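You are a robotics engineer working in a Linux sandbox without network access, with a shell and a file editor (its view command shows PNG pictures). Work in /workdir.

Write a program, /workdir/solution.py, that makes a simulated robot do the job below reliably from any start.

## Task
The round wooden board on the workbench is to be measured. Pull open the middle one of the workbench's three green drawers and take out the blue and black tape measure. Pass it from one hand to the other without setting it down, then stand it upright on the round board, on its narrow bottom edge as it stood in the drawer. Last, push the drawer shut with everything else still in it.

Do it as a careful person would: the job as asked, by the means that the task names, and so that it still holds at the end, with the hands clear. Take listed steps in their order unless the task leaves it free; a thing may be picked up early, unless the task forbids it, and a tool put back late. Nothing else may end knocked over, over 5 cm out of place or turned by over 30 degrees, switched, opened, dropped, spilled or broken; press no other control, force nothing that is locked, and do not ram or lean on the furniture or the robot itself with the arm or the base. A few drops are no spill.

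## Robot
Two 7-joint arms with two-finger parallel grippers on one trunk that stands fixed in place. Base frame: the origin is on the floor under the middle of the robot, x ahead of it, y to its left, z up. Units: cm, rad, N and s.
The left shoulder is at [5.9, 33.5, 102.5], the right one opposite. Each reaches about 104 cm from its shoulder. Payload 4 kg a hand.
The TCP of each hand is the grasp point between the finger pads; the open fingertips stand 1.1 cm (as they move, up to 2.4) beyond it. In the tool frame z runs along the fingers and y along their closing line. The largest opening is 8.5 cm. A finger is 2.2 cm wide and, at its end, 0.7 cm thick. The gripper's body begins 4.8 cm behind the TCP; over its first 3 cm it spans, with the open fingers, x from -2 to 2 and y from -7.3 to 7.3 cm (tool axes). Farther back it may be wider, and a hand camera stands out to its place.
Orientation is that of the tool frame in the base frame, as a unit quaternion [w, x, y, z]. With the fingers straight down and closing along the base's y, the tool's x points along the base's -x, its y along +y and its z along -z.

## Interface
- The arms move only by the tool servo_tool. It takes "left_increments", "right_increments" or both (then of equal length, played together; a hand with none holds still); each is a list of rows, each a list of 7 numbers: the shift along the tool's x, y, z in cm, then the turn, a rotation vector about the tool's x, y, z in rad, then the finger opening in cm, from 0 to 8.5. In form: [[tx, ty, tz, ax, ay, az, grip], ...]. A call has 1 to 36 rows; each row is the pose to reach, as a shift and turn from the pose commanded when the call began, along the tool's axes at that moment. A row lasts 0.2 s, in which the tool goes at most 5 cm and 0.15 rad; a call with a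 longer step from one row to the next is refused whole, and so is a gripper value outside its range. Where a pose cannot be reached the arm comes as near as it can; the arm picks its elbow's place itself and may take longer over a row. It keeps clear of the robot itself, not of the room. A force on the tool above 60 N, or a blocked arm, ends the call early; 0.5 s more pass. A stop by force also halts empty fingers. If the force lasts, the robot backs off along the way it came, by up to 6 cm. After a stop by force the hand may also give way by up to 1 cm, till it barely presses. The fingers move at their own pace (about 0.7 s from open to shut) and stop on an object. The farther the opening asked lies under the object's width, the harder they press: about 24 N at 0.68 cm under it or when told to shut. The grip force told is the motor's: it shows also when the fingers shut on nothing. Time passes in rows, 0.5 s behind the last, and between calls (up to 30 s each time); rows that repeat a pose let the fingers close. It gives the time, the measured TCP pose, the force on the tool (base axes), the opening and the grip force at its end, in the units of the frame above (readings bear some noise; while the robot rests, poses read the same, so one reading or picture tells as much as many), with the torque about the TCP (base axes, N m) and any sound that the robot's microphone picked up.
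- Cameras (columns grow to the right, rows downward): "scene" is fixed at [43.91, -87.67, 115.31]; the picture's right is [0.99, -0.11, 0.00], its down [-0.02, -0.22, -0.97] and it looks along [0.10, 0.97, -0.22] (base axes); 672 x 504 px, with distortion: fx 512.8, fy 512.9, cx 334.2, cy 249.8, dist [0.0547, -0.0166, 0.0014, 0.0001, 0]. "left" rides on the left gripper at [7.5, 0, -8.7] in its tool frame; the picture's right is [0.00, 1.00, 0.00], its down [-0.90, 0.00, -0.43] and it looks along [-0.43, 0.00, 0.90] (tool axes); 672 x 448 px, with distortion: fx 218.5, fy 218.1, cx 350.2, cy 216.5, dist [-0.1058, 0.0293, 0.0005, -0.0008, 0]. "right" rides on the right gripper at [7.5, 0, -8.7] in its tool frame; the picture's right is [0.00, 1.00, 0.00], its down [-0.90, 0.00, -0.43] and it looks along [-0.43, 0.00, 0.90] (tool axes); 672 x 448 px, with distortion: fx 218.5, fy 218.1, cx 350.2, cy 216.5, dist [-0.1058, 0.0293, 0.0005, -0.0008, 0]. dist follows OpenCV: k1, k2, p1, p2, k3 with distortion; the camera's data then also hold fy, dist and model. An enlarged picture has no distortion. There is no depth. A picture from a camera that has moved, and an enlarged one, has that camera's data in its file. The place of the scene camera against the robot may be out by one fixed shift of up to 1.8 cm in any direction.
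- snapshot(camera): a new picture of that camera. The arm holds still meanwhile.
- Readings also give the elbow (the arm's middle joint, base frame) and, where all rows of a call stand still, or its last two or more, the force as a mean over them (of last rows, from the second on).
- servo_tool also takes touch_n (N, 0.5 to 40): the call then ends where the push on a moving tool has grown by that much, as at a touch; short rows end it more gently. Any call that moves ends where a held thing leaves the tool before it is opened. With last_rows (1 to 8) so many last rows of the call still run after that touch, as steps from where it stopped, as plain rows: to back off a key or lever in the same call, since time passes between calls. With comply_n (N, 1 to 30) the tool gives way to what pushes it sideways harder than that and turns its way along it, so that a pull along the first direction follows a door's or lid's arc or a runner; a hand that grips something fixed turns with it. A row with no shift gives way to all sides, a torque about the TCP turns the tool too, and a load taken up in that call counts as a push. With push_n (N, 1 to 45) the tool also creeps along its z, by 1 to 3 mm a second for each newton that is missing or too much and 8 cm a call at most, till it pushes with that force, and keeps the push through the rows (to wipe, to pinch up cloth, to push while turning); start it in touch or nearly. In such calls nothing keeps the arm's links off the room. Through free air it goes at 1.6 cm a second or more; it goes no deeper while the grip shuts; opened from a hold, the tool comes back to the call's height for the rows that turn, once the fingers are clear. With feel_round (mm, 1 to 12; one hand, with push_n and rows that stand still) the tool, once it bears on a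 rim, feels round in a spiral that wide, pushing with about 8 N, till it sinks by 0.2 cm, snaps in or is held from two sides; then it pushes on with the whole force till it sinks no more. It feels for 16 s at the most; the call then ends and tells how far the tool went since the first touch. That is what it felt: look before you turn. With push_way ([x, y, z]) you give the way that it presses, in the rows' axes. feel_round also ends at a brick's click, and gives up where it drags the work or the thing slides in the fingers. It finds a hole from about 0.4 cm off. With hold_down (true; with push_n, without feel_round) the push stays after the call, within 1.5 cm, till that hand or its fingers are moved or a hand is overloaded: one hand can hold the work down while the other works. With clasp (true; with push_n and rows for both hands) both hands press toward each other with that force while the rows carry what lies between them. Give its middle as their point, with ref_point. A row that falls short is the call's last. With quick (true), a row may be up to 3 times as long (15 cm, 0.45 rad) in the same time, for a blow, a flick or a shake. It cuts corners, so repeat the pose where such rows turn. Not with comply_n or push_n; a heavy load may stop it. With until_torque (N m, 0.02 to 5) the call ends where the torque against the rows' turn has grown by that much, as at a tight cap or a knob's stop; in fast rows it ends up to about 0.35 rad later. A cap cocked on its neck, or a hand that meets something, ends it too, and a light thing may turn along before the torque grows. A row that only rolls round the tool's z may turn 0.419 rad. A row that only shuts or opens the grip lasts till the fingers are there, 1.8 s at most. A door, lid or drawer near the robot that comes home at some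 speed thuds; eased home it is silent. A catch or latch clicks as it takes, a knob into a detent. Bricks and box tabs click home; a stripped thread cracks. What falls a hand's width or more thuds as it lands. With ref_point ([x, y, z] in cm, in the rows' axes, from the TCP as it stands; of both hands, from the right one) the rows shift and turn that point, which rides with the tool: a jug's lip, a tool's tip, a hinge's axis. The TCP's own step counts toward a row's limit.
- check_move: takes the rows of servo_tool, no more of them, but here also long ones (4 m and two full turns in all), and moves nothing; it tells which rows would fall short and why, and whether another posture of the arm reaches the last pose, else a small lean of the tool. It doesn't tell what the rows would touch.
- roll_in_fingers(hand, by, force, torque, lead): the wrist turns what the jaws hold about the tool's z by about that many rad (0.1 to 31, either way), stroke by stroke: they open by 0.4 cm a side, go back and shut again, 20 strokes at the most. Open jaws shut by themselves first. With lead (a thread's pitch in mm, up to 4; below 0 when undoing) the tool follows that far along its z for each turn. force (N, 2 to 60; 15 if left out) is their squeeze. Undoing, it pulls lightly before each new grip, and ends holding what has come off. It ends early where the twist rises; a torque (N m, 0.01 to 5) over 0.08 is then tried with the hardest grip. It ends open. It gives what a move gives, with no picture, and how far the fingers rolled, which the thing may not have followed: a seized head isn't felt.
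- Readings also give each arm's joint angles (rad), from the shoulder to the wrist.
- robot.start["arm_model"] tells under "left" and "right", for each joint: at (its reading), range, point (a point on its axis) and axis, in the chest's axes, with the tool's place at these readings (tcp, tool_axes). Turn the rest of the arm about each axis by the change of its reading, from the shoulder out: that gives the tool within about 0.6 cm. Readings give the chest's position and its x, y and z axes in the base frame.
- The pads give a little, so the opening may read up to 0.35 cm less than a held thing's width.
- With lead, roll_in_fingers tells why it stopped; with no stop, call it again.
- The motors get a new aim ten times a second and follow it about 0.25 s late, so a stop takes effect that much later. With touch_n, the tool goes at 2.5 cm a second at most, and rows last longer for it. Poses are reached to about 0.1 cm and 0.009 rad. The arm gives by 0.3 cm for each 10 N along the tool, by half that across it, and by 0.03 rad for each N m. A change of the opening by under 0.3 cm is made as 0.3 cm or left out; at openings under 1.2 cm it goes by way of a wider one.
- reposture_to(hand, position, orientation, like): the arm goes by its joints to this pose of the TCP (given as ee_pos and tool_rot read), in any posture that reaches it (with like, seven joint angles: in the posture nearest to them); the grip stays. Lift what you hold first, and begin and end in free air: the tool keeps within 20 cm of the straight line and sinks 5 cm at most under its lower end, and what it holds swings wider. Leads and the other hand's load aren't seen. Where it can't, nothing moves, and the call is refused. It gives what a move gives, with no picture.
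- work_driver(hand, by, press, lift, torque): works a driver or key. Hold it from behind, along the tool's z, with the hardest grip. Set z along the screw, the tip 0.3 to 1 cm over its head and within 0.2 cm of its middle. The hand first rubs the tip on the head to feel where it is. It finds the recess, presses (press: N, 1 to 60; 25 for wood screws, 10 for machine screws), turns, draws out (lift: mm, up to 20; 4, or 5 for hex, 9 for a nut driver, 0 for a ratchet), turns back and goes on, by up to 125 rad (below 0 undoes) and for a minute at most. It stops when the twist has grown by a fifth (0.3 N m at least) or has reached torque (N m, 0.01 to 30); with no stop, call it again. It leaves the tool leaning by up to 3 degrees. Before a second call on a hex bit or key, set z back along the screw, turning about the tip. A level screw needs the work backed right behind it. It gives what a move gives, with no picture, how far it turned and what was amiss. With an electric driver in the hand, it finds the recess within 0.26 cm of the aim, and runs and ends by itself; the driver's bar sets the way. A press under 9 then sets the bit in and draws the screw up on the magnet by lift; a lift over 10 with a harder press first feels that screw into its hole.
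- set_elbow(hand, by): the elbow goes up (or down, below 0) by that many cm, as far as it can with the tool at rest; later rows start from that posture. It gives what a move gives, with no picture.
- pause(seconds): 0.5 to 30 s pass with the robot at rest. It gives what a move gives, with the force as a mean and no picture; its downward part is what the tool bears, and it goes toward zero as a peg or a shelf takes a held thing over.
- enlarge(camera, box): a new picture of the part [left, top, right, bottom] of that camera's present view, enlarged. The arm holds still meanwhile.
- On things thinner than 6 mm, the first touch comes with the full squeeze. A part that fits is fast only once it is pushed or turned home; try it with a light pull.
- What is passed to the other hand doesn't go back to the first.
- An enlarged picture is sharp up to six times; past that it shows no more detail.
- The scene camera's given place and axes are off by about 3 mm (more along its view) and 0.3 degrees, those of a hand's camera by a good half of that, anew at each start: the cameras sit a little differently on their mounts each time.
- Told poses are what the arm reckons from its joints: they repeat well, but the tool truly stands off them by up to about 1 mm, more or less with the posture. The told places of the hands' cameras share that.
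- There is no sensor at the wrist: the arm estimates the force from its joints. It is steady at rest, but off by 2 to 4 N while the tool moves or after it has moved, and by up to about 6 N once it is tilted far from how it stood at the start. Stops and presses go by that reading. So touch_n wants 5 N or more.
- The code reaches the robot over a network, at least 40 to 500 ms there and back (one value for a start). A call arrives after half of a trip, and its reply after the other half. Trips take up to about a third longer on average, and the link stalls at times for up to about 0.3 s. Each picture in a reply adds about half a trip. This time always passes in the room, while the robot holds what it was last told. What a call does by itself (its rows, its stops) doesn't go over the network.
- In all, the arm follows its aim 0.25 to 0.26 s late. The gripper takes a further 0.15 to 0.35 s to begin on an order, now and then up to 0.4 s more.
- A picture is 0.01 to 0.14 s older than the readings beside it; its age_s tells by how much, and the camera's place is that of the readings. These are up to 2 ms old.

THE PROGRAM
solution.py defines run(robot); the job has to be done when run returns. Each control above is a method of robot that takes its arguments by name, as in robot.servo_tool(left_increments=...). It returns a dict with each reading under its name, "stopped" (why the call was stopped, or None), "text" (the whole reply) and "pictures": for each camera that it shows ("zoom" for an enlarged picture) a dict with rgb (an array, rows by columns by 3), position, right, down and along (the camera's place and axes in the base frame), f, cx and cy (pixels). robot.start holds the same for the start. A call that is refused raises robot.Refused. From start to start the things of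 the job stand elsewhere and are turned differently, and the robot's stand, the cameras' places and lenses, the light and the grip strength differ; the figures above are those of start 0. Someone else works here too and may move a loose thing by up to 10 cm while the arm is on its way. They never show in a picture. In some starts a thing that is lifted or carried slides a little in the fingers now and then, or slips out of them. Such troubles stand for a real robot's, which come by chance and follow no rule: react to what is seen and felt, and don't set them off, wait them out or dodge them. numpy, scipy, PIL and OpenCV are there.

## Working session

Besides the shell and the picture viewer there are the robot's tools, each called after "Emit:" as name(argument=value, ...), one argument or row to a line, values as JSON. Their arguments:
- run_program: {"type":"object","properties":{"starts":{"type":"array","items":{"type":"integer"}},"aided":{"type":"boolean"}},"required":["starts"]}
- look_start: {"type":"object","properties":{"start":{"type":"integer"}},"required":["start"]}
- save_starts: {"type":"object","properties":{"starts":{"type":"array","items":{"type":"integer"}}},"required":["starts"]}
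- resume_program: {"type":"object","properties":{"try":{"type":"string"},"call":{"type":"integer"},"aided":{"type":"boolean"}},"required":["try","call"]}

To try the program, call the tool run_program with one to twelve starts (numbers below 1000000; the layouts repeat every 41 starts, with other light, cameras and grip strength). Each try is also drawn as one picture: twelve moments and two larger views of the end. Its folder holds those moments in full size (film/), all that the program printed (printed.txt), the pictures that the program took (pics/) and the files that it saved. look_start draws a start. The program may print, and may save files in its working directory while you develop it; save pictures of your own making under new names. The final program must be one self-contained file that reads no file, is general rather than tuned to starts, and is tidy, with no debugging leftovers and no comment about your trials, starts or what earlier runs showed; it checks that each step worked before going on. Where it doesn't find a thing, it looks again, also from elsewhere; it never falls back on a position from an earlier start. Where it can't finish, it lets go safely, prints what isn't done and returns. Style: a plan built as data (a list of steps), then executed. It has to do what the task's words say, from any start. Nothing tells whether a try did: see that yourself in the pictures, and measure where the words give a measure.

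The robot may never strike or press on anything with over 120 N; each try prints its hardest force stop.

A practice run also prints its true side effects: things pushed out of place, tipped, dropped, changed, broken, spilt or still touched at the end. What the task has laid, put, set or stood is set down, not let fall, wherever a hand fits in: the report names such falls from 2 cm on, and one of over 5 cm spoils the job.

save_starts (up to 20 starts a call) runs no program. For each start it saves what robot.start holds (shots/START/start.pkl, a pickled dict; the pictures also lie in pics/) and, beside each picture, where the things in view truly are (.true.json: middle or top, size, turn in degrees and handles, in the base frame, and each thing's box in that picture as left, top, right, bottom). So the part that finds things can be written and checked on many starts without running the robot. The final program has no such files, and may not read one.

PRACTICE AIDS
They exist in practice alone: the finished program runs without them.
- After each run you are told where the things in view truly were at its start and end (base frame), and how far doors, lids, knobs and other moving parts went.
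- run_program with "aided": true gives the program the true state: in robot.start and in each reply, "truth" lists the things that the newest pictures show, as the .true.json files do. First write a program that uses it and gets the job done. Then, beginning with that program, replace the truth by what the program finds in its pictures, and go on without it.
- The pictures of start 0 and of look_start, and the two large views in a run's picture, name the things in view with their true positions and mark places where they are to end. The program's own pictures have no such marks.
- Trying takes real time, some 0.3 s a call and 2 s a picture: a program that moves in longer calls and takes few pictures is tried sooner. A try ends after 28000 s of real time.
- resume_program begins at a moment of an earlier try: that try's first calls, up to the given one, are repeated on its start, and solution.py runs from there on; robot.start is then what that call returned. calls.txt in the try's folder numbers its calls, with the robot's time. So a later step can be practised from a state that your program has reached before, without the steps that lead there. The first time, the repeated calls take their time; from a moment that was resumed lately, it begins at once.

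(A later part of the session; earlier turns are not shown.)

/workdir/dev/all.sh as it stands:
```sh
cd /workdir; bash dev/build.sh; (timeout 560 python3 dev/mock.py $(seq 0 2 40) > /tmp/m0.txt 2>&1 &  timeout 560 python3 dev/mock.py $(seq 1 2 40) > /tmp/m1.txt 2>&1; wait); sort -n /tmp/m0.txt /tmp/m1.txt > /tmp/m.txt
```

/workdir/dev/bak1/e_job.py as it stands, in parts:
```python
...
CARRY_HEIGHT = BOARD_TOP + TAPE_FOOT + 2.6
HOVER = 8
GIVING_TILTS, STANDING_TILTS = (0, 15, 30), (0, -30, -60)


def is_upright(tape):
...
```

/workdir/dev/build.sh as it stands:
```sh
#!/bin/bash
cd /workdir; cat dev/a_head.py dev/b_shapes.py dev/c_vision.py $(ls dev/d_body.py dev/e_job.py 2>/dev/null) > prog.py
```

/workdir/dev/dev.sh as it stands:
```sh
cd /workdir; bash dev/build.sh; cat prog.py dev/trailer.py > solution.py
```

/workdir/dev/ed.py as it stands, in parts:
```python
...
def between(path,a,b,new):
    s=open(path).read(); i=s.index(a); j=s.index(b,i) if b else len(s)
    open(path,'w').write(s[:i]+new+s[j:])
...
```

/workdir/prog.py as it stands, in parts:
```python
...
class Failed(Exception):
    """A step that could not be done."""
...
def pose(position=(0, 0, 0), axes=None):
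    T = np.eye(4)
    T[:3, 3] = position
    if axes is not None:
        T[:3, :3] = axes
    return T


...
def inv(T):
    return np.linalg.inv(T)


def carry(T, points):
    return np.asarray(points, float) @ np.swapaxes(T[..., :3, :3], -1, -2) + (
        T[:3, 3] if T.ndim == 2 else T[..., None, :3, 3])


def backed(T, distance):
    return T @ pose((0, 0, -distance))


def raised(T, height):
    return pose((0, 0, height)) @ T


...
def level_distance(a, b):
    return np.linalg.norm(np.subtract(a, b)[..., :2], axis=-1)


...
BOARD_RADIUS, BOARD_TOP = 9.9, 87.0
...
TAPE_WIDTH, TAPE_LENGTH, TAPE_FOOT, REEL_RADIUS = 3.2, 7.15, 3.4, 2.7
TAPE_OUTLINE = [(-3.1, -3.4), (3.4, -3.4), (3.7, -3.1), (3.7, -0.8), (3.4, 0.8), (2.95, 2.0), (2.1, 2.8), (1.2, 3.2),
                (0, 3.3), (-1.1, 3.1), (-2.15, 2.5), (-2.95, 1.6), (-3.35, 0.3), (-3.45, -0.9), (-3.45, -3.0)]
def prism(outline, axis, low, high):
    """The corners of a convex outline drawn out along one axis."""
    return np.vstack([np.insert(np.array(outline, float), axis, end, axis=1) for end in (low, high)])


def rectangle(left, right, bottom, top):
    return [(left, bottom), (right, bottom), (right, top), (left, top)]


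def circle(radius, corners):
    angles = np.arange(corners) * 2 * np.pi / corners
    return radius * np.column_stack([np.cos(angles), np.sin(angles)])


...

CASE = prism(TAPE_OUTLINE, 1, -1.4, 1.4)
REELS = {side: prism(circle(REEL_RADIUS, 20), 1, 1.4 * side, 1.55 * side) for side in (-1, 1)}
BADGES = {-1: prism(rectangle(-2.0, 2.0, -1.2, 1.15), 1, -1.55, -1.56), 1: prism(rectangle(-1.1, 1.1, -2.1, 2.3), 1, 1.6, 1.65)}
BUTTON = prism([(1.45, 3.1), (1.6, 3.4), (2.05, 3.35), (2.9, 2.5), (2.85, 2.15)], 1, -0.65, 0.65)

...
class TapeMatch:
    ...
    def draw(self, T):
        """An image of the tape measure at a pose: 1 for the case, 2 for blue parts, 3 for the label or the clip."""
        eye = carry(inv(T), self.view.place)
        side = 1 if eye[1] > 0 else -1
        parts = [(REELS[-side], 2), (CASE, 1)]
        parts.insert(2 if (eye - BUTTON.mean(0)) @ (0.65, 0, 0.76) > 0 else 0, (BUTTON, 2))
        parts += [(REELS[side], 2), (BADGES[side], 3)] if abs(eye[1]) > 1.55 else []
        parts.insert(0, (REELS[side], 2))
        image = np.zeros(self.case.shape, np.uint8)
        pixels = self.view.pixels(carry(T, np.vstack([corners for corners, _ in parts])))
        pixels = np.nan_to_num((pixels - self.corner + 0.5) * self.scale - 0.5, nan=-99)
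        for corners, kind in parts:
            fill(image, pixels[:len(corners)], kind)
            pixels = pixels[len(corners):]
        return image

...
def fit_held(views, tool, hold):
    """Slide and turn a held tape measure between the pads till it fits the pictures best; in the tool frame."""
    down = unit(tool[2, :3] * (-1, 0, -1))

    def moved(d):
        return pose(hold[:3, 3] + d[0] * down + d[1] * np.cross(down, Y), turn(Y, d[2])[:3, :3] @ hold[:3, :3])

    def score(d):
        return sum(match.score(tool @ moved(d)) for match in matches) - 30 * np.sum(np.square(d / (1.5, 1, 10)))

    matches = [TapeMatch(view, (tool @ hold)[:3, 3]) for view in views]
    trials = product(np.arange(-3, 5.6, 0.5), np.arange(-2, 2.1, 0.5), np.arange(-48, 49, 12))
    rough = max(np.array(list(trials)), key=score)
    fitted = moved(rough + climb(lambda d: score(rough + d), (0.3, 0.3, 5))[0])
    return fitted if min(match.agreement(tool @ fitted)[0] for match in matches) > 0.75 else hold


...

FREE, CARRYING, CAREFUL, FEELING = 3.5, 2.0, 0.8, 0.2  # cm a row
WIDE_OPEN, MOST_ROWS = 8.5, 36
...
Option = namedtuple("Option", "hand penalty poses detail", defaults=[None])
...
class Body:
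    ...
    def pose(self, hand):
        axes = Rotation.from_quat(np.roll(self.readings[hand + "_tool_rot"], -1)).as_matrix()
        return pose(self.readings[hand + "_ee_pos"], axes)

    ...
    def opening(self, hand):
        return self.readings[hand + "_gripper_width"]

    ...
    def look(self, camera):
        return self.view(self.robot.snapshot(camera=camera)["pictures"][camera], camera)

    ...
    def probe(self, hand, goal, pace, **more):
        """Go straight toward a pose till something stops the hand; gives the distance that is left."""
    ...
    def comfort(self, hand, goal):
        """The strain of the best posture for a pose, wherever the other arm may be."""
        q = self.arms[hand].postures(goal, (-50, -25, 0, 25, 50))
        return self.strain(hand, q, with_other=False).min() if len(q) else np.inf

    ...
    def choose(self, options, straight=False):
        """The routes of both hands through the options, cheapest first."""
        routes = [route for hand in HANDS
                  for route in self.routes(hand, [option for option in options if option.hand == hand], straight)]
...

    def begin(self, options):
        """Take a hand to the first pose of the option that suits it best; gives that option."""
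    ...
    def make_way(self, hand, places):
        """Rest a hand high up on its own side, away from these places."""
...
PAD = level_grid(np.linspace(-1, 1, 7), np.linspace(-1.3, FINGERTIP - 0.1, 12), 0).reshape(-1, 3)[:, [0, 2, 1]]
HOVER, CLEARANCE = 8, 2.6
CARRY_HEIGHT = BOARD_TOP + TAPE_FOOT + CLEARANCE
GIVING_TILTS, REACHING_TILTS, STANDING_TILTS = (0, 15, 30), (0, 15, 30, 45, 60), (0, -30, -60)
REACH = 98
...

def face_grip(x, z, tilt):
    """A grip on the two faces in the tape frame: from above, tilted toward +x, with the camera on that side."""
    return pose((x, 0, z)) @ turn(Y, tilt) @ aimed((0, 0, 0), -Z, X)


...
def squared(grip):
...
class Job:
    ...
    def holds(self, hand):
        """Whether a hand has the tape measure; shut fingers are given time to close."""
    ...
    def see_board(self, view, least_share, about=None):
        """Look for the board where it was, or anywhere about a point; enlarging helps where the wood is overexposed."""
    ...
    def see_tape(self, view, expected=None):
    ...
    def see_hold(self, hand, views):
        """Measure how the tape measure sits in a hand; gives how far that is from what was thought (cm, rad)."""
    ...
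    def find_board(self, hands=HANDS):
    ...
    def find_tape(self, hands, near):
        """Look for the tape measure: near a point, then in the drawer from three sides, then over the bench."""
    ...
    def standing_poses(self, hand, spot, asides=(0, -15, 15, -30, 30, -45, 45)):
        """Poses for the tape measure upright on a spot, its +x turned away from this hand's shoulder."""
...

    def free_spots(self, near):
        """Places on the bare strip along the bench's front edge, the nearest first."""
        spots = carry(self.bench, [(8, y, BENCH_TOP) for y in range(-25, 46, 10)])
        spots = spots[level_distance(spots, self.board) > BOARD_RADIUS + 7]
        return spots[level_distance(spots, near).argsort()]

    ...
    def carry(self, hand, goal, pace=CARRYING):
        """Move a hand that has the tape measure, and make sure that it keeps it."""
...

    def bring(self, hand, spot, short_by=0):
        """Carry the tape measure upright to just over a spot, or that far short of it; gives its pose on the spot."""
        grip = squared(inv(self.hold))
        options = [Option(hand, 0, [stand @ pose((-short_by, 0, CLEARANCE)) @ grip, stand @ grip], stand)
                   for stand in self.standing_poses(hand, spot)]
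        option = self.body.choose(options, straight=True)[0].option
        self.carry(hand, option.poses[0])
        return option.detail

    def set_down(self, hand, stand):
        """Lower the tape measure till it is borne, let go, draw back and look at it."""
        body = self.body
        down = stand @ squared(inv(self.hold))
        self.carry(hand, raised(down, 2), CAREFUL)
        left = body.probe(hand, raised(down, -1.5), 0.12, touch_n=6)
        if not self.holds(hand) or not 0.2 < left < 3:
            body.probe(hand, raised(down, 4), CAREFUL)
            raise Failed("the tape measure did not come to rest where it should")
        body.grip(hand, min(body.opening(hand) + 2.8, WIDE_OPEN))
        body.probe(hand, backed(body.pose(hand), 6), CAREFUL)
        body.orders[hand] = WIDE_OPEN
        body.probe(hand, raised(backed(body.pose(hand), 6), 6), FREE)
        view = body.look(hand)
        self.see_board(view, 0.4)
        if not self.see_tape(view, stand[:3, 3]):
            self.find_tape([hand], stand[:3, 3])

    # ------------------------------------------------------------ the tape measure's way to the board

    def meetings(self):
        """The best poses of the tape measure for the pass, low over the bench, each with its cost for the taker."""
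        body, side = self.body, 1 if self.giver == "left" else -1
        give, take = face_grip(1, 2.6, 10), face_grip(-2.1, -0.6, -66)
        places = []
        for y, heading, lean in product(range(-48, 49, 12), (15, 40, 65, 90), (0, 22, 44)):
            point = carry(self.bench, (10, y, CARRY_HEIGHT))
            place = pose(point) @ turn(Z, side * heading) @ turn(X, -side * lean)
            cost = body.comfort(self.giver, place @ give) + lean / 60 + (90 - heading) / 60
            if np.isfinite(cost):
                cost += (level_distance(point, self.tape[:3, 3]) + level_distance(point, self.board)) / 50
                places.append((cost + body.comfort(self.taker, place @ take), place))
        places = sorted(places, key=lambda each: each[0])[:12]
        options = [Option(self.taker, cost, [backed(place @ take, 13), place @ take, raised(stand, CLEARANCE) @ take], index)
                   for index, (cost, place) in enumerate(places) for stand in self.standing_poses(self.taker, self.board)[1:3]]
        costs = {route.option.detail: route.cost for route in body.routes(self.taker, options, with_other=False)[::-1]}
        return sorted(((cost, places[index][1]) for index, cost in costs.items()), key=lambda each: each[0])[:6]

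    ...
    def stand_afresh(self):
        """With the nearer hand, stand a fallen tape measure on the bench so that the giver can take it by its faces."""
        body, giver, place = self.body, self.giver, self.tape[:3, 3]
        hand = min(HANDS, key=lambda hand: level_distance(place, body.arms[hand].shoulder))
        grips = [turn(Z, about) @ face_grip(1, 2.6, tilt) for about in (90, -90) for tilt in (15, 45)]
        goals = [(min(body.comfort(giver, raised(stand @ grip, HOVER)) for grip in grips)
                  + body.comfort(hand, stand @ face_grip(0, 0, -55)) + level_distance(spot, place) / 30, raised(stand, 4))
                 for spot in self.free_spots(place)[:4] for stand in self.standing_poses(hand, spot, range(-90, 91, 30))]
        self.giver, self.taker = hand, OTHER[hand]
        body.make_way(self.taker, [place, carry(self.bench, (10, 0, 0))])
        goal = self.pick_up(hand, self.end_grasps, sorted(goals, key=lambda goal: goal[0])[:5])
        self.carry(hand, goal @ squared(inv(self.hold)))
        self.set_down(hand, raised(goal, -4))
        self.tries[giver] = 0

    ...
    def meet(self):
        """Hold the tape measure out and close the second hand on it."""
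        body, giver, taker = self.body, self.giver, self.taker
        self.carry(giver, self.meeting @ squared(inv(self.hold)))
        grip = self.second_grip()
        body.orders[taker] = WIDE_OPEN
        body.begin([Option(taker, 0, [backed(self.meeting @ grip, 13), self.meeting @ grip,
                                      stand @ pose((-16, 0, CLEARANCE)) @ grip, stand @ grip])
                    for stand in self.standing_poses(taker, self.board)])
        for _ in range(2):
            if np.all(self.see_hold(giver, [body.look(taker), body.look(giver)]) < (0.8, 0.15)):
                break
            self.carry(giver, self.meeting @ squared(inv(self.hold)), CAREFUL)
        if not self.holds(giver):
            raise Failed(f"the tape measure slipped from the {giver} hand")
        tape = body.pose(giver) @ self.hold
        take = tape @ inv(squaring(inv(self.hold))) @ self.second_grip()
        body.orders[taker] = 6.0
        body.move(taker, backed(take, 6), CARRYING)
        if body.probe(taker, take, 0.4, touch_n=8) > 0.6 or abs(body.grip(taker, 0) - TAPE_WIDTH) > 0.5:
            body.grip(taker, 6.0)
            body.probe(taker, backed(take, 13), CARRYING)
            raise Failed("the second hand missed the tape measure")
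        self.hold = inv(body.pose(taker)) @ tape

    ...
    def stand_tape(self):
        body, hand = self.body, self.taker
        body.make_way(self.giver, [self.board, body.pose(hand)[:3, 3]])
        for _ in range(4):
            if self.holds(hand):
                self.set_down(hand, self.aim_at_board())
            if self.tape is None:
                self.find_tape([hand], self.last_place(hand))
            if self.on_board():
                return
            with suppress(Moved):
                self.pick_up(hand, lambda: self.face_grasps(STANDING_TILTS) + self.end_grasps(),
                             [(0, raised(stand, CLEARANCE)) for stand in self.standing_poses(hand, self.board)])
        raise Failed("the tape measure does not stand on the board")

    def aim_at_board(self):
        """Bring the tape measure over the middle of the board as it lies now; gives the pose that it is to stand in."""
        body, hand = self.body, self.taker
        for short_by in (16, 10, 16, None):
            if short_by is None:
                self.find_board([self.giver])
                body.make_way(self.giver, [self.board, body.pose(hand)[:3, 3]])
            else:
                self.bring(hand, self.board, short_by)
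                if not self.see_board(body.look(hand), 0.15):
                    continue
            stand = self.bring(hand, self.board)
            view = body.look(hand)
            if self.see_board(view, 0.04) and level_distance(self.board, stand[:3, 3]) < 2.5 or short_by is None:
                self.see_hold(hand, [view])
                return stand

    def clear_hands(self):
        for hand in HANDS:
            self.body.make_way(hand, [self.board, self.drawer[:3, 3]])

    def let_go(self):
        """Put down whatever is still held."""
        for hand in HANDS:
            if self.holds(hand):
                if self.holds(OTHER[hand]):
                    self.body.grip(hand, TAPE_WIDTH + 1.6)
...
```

```bash
cd /workdir; rm -rf dev/bak2; mkdir dev/bak2; cp dev/[a-e]_*.py dev/bak2/; python3 - <<'E'
import sys; sys.path.insert(0,'dev'); from ed import *
sub(S,[("""CASE = prism(TAPE_OUTLINE, 1, -1.4, 1.4)
REELS = {side: prism(circle(REEL_RADIUS, 20), 1, 1.4 * side, 1.55 * side) for side in (-1, 1)}
BADGES = {-1: prism(rectangle(-2.0, 2.0, -1.2, 1.15), 1, -1.55, -1.56), 1: prism(rectangle(-1.1, 1.1, -2.1, 2.3), 1, 1.6, 1.65)}
""","""CASE = prism(TAPE_OUTLINE, 1, -1.5, 1.5)
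REELS = {side: prism(circle(REEL_RADIUS, 20), 1, 1.5 * side, 1.6 * side) for side in (-1, 1)}
BADGES = {-1: prism(rectangle(-2.0, 2.0, -1.2, 1.15), 1, -1.6, -1.61),
          1: prism(rectangle(-1.1, 1.1, -2.1, 2.3), 1, 1.6, 1.65)}
""")])
sub(V,[("if abs(eye[1]) > 1.55 else []","if abs(eye[1]) > TAPE_WIDTH / 2 else []"),
 ("for match in matches) > 0.75 else hold","for match in matches) > 0.7 else hold")])
sub(B,[("FREE, CARRYING, CAREFUL, FEELING = 3.5, 2.0, 0.8, 0.2  # cm a row","FREE, CARRYING, CAREFUL = 3.5, 2.0, 0.8  # cm a row")])
sub(J,[("""HOVER, CLEARANCE = 8, 2.6
CARRY_HEIGHT = BOARD_TOP + TAPE_FOOT + CLEARANCE
""","""HOVER = 8
CARRY_HEIGHT = BOARD_TOP + TAPE_FOOT + 2.6  # low, so that a slip does little harm
OFF_BOARD = BOARD_RADIUS + 5
"""),
("""def face_grip(x, z, tilt):""","""def aloft(tape):
    return raised(tape, CARRY_HEIGHT - tape[2, 3])


def face_grip(x, z, tilt):"""),
("""            cost = body.comfort(self.giver, place @ give) + lean / 60 + (90 - heading) / 60
            if np.isfinite(cost):""","""            cost = body.comfort(self.giver, place @ give) + lean / 60 + (90 - heading) / 60
            if np.isfinite(cost) and level_distance(point, self.board) > OFF_BOARD:"""),
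("place @ take, raised(stand, CLEARANCE) @ take], index)","place @ take, aloft(stand) @ take], index)"),
("level_distance(spot, place) / 30, raised(stand, 4))","level_distance(spot, place) / 30, aloft(stand))"),
("self.set_down(hand, raised(goal, -4))","self.set_down(hand, goal)"),
("""        body.begin([Option(taker, 0, [backed(self.meeting @ grip, 13), self.meeting @ grip,
                                      stand @ pose((-16, 0, CLEARANCE)) @ grip, stand @ grip])
                    for stand in self.standing_poses(taker, self.board)])
""","""        body.begin([Option(taker, 0, [backed(self.meeting @ grip, 13), self.meeting @ grip, short @ grip, stand @ grip])
                    for short, stand in self.ways_to(taker, self.meeting, self.board, OFF_BOARD)])
"""),
("[(0, raised(stand, CLEARANCE)) for stand in self.standing_poses(hand, self.board)])","[(0, aloft(stand)) for stand in self.standing_poses(hand, self.board)])"),
("""    def free_spots(self, near):""",'''    def ways_to(self, hand, tape, spot, short_by):
        """Pairs of poses for the tape measure: aloft on its way to a spot, that far short of it, and standing on it."""
        back = (tape[:3, 3] - spot) * (1, 1, 0)
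        back *= short_by / max(np.linalg.norm(back), short_by, 1)
        return [(aloft(pose(back) @ stand), stand) for stand in self.standing_poses(hand, spot)]

    def free_spots(self, near):'''),
])
between(J,"    def bring(self, hand, spot, short_by=0):","    # ------------------------------------------------------------ the tape measure's way",'''    def bring(self, hand, spot, short_by=0):
        """Carry the tape measure upright to over a spot, or that far short of it and facing it; gives its pose there."""
        grip = squared(inv(self.hold))
        options = [Option(hand, level_distance(carry(over, short_by * X), spot) / 10, [over @ grip, stand @ grip], over)
                   for over, stand in self.ways_to(hand, self.body.pose(hand) @ self.hold, spot, short_by)]
        over = self.body.choose(options, straight=True)[0].option.detail
        self.carry(hand, over @ grip)
        return over

    def set_down(self, hand, over):
        """Set the tape measure straight at a pose aloft, lower it till it is borne, let go and look at it."""
        body = self.body
        start = over @ squared(inv(self.hold))
        start[2, 3] = body.pose(hand)[2, 3]
        self.carry(hand, start, CAREFUL)
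        left = body.probe(hand, raised(start, -7), 0.12, touch_n=6)
        if left > 6:  # The force reading may jump as the arm sets off.
            left = body.probe(hand, raised(start, -7), 0.12, touch_n=6)
        if not self.holds(hand) or left < 0.3:
            body.probe(hand, start, CAREFUL)
            raise Failed("the tape measure did not come to rest where it should")
        body.grip(hand, min(body.opening(hand) + 2.8, WIDE_OPEN))
        body.probe(hand, backed(body.pose(hand), 6), CAREFUL)
        body.orders[hand] = WIDE_OPEN
        body.probe(hand, raised(backed(body.pose(hand), 6), 6), FREE)
        view = body.look(hand)
        self.see_board(view, 0.4)
        if not self.see_tape(view, over[:3, 3]):
            self.find_tape([hand], over[:3, 3])

''')
between(J,"    def aim_at_board(self):","    def clear_hands(self):",'''    def aim_at_board(self):
        """Bring the tape measure over the middle of the board as it lies now; gives the pose to set it down from.

        One that has slid so far down in the fingers that it might catch the rim stays short of the board.
        """
        body, hand = self.body, self.taker
        over = self.bring(hand, self.board, OFF_BOARD)
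        view, tool = body.look(hand), body.pose(hand)
        hold = fit_held([view], tool, self.hold)
        if (tool @ hold)[2, 3] < CARRY_HEIGHT - 1.2:
            self.hold = hold
            return over
        if not self.see_board(view, 0.15):
            with suppress(Failed):
                self.find_board([self.giver])
            body.make_way(self.giver, [self.board, tool[:3, 3]])
        for _ in range(2):
            over = self.bring(hand, self.board)
            view = body.look(hand)
            self.see_board(view, 0.04)
            if level_distance(self.board, over[:3, 3]) < 2.5:
                break
        self.see_hold(hand, [view])
        return over

''')
E
grep -n "CLEARANCE" dev/*.py | grep -v bak; grep -n "touch_n in" dev/*.py
```

```text
dev/mock.py:31:        if touch_n in (6,14): rows=rows[:int(len(rows)*.6)]; st='force'
```

```bash
cd /workdir; export OMP_NUM_THREADS=1 OPENBLAS_NUM_THREADS=1; cp /tmp/m.txt /tmp/m_old.txt; bash dev/all.sh; cut -c1-220 /tmp/m.txt
```

```text
0 [9.9, 12.8, 178] find:l3.9,r1.5 open:l1.1,r1.7,r0.2,l0.5 s=28 open: take:r1.8s,l5.6 pass:r1.2 stan:l0.3,r3.6,r1.6 clea:r1.2s shut:l1.2s,r1.4 clea:l0.4 t=129 n=54 cpu=9
1 [14.3, 10.1, 60] find:l4.0,r1.5 open:l1.8,r1.1,l0.2,r0.6 s=28 open: take:r0.2,r1.8s,l3.0 pass:r0.6 stan:l0.3,r3.4,r0.5 clea:r0.6s shut:l2.0s,r1.6s clea:r1.2s t=136 n=58 cpu=10
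2 [12.7, 9.1, -2] find:l3.1s,r1.5 open:l3.5,r3.1,l0.2,r0.5 s=23 open: take:r0.3,r2.5s,l3.4 pass:r1.3 stan:l0.3,r2.5,r1.3 clea:r0.4 shut:l2.0s,r1.4s clea:r1.2s t=132 n=56 cpu=10
3 [13.6, 8.4, -169] find:l3.5s,r2.0s open:l2.8,r3.6,r0.2,l0.6 s=23 open: take:r1.9,l3.3s pass:r0.4 stan:l0.4,r1.8,r0.5 clea:r0.2 shut:l1.4s,r2.0s clea:l1.2s t=142 n=58 cpu=9
4 [10.4, 12.5, -155] find:l3.5s,r1.7 open:l2.2,r1.1,l0.5,r0.5 s=28 open: take:r0.2,r1.8s,l5.5s pass:r1.3s stan:l0.4,r2.6,r0.7 clea:l0.1,r0.4 shut:l2.2s,r1.3s clea:r0.8 t=139 n=58 cpu=11
5 [11.6, 12.2, 160] find:l4.2s,r2.8 open:l1.1,r0.4,l0.2,r0.5 s=30 open: take:r0.2,r2.4s,l3.8 pass:r0.9 stan:l0.3,r1.3,r0.2 clea:r0.3 shut:l1.9s,r1.3s clea:r1.1s t=132 n=55 cpu=10
6 [10.4, 11.5, -176] find:l4.3s,r2.6 open:l1.3,r0.5,l0.3,r0.6 s=30 open: take:r0.1,r2.3s,l3.7 pass:r1.6s stan:l0.3,r3.0,r1.1 clea:r0.4 shut:l2.0s,r1.3s clea:r1.0s t=133 n=56 cpu=11
7 [10.6, 9.7, -17] find:l3.1s,r1.4 open:l3.6,r2.7,l0.3,r0.6 s=23 open: take:r0.2,r2.5s,l3.1 pass:r1.9s stan:l0.2,r2.6,r1.4 clea:r0.4 shut:l2.0s,r1.4s clea:r1.2s t=132 n=56 cpu=10
8 [16.5, 4.9, 91] find:l3.0s,r1.5 open:l3.5,r3.1,l0.2,r0.5 s=23 open:l-,r0.3,r0.3 take:r0.3,r2.2s,l2.7 pass:r1.0s stan:l0.3,r2.3,r0.3 clea:r0.7 shut:l4.6s,r5.1s,l1.5,r- clea:l0.3 t=162 n=75 cpu=12
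9 [13, 8.8, -177] find:l3.9,r1.9 open:l0.5,r0.9,r0.3,l0.5 s=30 open: take:r2.4s,l3.3s pass:r0.8s stan:l0.2,r1.7,r0.2 clea:r0.2 shut:l1.3s,r2.0s clea:l0.4 t=129 n=55 cpu=10
10 [15.2, 8.3, -89] find:l2.4,r2.9 open:l-,r2.0,l0.4,r0.7 s=28 open: take:l2.2s,r3.4s pass:l0.8s stan:r0.5s,l1.6,l0.5 clea:l1.0s shut:l2.9s,r1.7s clea:r0.3 t=139 n=57 cpu=10
11 [10.4, 12.1, 118] find:l2.6,r1.5 open:l4.9s,r2.8,l0.3,r0.6 s=23 open: take:r0.1,r2.2,l3.5s pass:r0.6s stan:l0.2,r1.8,r0.2 clea:r0.2 shut:l2.7s,r1.4s clea:r0.3 t=128 n=55 cpu=10
12 [16.1, -7.3, 93] find:l3.8,r2.8 open:l1.0,r0.4,l0.2,r0.6 s=30 open: take:r0.2,r2.4s,l2.9 pass:r1.5s stan:l0.3,r3.3,r0.9 clea:r0.4 shut:l1.9s,r1.3s clea:r1.0s t=137 n=56 cpu=11
13 [12.4, 9.3, 130] find:l-,r1.9s open:l2.0s,r4.6s,r0.2,l0.9 s=29 open: take:r5.6s,l6.9 pass:r2.8s stan:l0.3,r2.5,r1.1 clea:r1.1s shut:l1.3s,r2.1s clea:l0.4 t=145 n=57 cpu=9
14 [10, 12.1, 68] find:l3.7s,r3.8 open:l0.7,r-,l1.3s s=30 open: take:r6.1s,l14.9 pass:r3.9s stan:l0.5s,r2.2,r1.2 clea:r0.4 shut:l0.8,r- clea:l0.3 t=135 n=55 cpu=8
15 [11.48, 11.14, 119.0] find:l4.2s,r1.6 open:l2.8,r-,r0.3,l0.6 s=23 open: take:r1.6s,l2.5 pass:r0.6s stan:l0.3,r2.4,r0.0 clea:r0.8s shut:l1.3s,r2.2s clea:l0.3 t=126 n=55 cpu=10
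16 [10.9, 7.6, 172] find:l1.6,r1.6 open:l4.5,r2.8,l0.2,r0.6 s=23 open: take:r0.1,r2.8,l3.6 pass:r1.8s stan:l0.3,r2.8,r1.4 clea:r0.5 shut:l2.8s,r0.7 clea:r0.3 t=126 n=54 cpu=10
17 [13.5, 11.9, 138] find:l4.3s,r2.8 open:l1.5,r0.5,l0.3,r0.8 s=30 open: take:r0.1,r2.4s,l2.9 pass:r0.8 stan:l0.3,r1.8,r0.5 clea:r0.5 shut:l2.0s,r1.0 clea:r0.6 t=127 n=53 cpu=10
18 [11.2, 12.2, -100] find:l3.5s,r1.5 open:l2.6,r3.3,r0.2,l0.6 s=24 open: take:r2.2s,l4.2s pass:r1.4 stan:l0.9,r2.4,r1.4 clea:r0.7 shut:l1.3s,r1.7 clea:l0.4 t=129 n=55 cpu=10
19 [12, 9.9, 90] find:l3.0,r2.8 open:l-,r1.1,l0.2,r0.9 s=30 open: take:r0.2,r2.8s,l3.3 pass:r2.3s stan:l0.2,r3.1,r1.1 clea:r0.5 shut:l2.6s,r1.2s clea:r0.8s t=132 n=55 cpu=10
20 [13.92, 7.51, -19.0] find:l4.1s,r1.5 open:l1.8,r4.8,r0.2,l0.6 s=28 open: take:r1.7s,l2.8 pass:r0.7s stan:l0.3,r2.3,r0.1 clea:r0.7 shut:l2.0s,r1.2s clea:r1.1s t=132 n=55 cpu=10
21 [10.04, 11.77, -62.0] find:l3.1s,r1.4 open:l3.5,r3.0,l0.2,r0.5 s=23 open: take:r0.2,r1.6s,l3.0 pass:r0.9s stan:l0.3,r2.1,r0.1 clea:r0.7 shut:l2.0s,r1.3s clea:r1.2s t=132 n=56 cpu=10
22 [13.3, 13.91, 171.0] find:l3.5,r1.8 open:l1.8,r1.3,l0.2,r0.5 s=28 open: take:r0.2,l4.4,r2.3s,l4.0 pass:r1.8s stan:l0.3,r3.1,r1.4 clea:r0.5 shut:l2.0s,r1.4s clea:r1.1s t=156 n=66 cpu=14
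23 [12.37, 7.89, 28.0] find:l2.3,r2.8 open:l-,r2.1,l0.4,r0.7 s=28 open: take:r0.1,r1.7,l2.4 pass:r0.7s stan:l0.3,r2.0,r0.6 clea:r0.5 shut:l2.8s,r1.1 clea:r0.6 t=133 n=53 cpu=10
24 [13.43, 12.14, 159.0] find:l3.5s,r1.7 open:l1.9,r1.1,l0.2,r0.6 s=28 open: take:r0.1,r1.7s,l3.3 pass:r0.7s stan:l0.3,r2.2,r0.3 clea:r0.2 shut:l2.0s,r1.3s clea:r0.8 t=129 n=54 cpu=10
25 [14.5, 11.26, 132.0] find:l3.6s,r1.8 open:l1.9,r1.1,l0.2,r0.5 s=28 open: take:r0.2,r2.2s,l2.8 pass:r0.7s stan:l0.3,r1.9,r0.3 clea:r0.2 shut:l2.0s,r1.3s clea:r0.8 t=131 n=54 cpu=10
26 [15.9, -2.9, -92] find:l2.4,r3.1 open:l-,r3.3s,l0.3,r0.9 s=23 open: take:l4.8s,r7.7s pass:l1.2s stan:r0.7s,l2.5,l0.0 clea:l0.7 shut:l2.0s,r1.6s clea:l0.1,r0.4 t=143 n=60 cpu=10
27 [11.27, 11.67, -172.0] find:l3.0,r1.6 open:l4.5,r3.8,l0.2,r0.7 s=23 open: take:l0.2,l2.4s,r5.2 pass:l1.5 stan:r0.2,l2.2,l1.3 clea:l0.6 shut:l2.9s,r1.3s clea:r0.3 t=128 n=54 cpu=10
28 [16.09, 13.08, -168.0] find:l3.2,r1.5 open:l2.8,r-,r0.2,l0.6 s=23 open:l0.3,r-,l0.3 take:l3.5,r1.7s,l3.4s pass:r0.6s stan:l0.5,r2.6,r0.0 clea:r0.3 shut:l4.4,r4.6s,l0.6,r- clea:l1.1s t=185 n=85 cpu=13
29 [15.93, 12.3, 172] find:l2.1,r1.5 open:l4.4,r3.8,l0.2,r0.7 s=23 open:l-,r0.3,r0.3 take:r0.1,r2.7s,l5.3 pass:r0.9s stan:l0.3,r1.9,r0.4 clea:r0.2 shut:l5.1s,r4.5s,l-,r1.2s clea:r1.1s t=171 n=77 cpu=10
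30 [13.8, 12.4, -175] find:l3.6s,r1.7 open:l1.9,r1.8,l0.2,r0.6 s=28 open: take:r0.1,r1.3,l4.3 pass:r1.2 stan:l0.3,r3.2,r1.2 clea:r0.3 shut:l2.0s,r1.4s clea:r0.9 t=129 n=54 cpu=10
31 [14.2, 8.5, 180] find:l3.1s,r1.4 open:l3.5,r3.2,l0.2,r0.5 s=23 open: take:r0.2,r1.9s,l3.4s pass:r0.6s stan:l0.4,r1.6,r0.1 clea:r0.2 shut:l1.8,r1.3s clea:r1.2s t=134 n=58 cpu=9
32 [16.5, 13.4, 174] find:l2.3,r1.5 open:l4.5,r3.3,l0.4,r0.5 s=23 open:l-,r0.3,r0.3 take:r0.2,l3.3,r2.2s,l3.4 pass:r2.0s stan:l0.3,r2.4,r1.0 clea:r0.4 shut:l4.8,r4.8s,l-,r0.6 clea:r1.1s t=195 n=87 cpu=14
33 [12.6, 12.3, -99] find:l2.6s,r2.8 open:l-,r2.0,l0.3,r0.6 s=28 open: take:r0.2,r2.8,l3.8 pass:r2.1 stan:l0.3,r2.5,r1.9 clea:r0.9s shut:l3.0s,r1.0 clea:r0.7 t=133 n=55 cpu=10
34 [20.67, 13.3, 171] find:l3.1s,r1.5 open:l3.5,r2.9,l0.2,r0.5 s=23 open:l-,r0.3,r0.3 take:r0.3,l3.4,r2.1s,l3.5 pass:r1.4 stan:l0.3,r2.3,r1.2 clea:r0.6 shut:l4.3,r5.1s,l1.5,r- clea:l0.3 t=184 n=83 cpu=13
35 [12.1, 8.1, 18] find:l1.8,r1.5 open:l4.3,r2.8,l0.2,r0.5 s=23 open: take:l1.8s,r2.9 pass:l1.5s stan:r0.2,l3.0,l1.3 clea:l0.5 shut:l2.7s,r1.3s clea:r0.3 t=124 n=54 cpu=9
36 [13.05, 13.2, -13] find:l3.9,r1.4 open:l2.4,r4.0,r0.2,l0.6 s=24 open: take:l4.0,r1.8s,l3.4 pass:r1.4 stan:l2.6,r2.6,r1.4 clea:r0.5 shut:l1.2s,r2.2s clea:l0.3 t=144 n=62 cpu=12
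37 [11.45, 11.7, -13] find:l3.4s,r1.4 open:l2.8,r3.5,r0.2,l0.6 s=23 open: take:r1.6s,l3.3 pass:r1.2s stan:l0.9,r3.5,r0.8 clea:r0.2 shut:l1.2s,r2.1s clea:l0.4 t=120 n=52 cpu=9
38 [10.7, 11.2, -79] find:l3.1s,r1.5 open:l3.6,r3.0,l0.3,r0.5 s=23 open: take:r0.2,r1.5s,l2.7 pass:r0.7 stan:l0.3,r2.5,r0.2 clea:r0.5 shut:l1.9s,r0.9 clea:r1.2s t=129 n=55 cpu=10
39 [11.8, 8.7, -32] find:l2.5,r1.6 open:l4.8s,r2.8,l0.3,r0.5 s=23 open: take:r0.1,r1.6s,l2.2 pass:r1.5s stan:l0.2,r2.8,r1.0 clea:r0.4 shut:l3.0s,r0.7 clea:r0.3 t=126 n=54 cpu=10
40 [14.2, 6.6, -1] find:l1.8,r1.5 open:l3.5,r3.2,l0.2,r0.5 s=23 open: take:r0.2,r2.4s,l4.1s pass:r0.9s stan:l0.4,r1.3,r0.2 clea:r0.3 shut:l2.2s,r1.1s clea:r0.9 t=137 n=57 cpu=10
```

```bash
cd /workdir; bash dev/dev.sh; cat summ.py | head -30
```

```text
import pickle,json,os,numpy as np
from PIL import Image
for i in range(41):
    if not os.path.exists(f'shots/{i}'): continue
    s=pickle.load(open(f'shots/{i}/start.pkl','rb'))
    th={}
    for c in ['scene','left','right']:
        f=f'shots/{i}/pics/000_{c}.true.json'
        if os.path.exists(f):
            for t in json.load(open(f))['things']: th[t['name']]=t
    print(i,s['left_ee_pos'],s['right_ee_pos'],s['pictures']['scene']['position'],s['pictures']['scene']['along'], s['pictures']['left']['f'])
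    for n,t in th.items(): print('     ',n,{k:v for k,v in t.items() if k not in('name','box','moves','now','tilt')})
```

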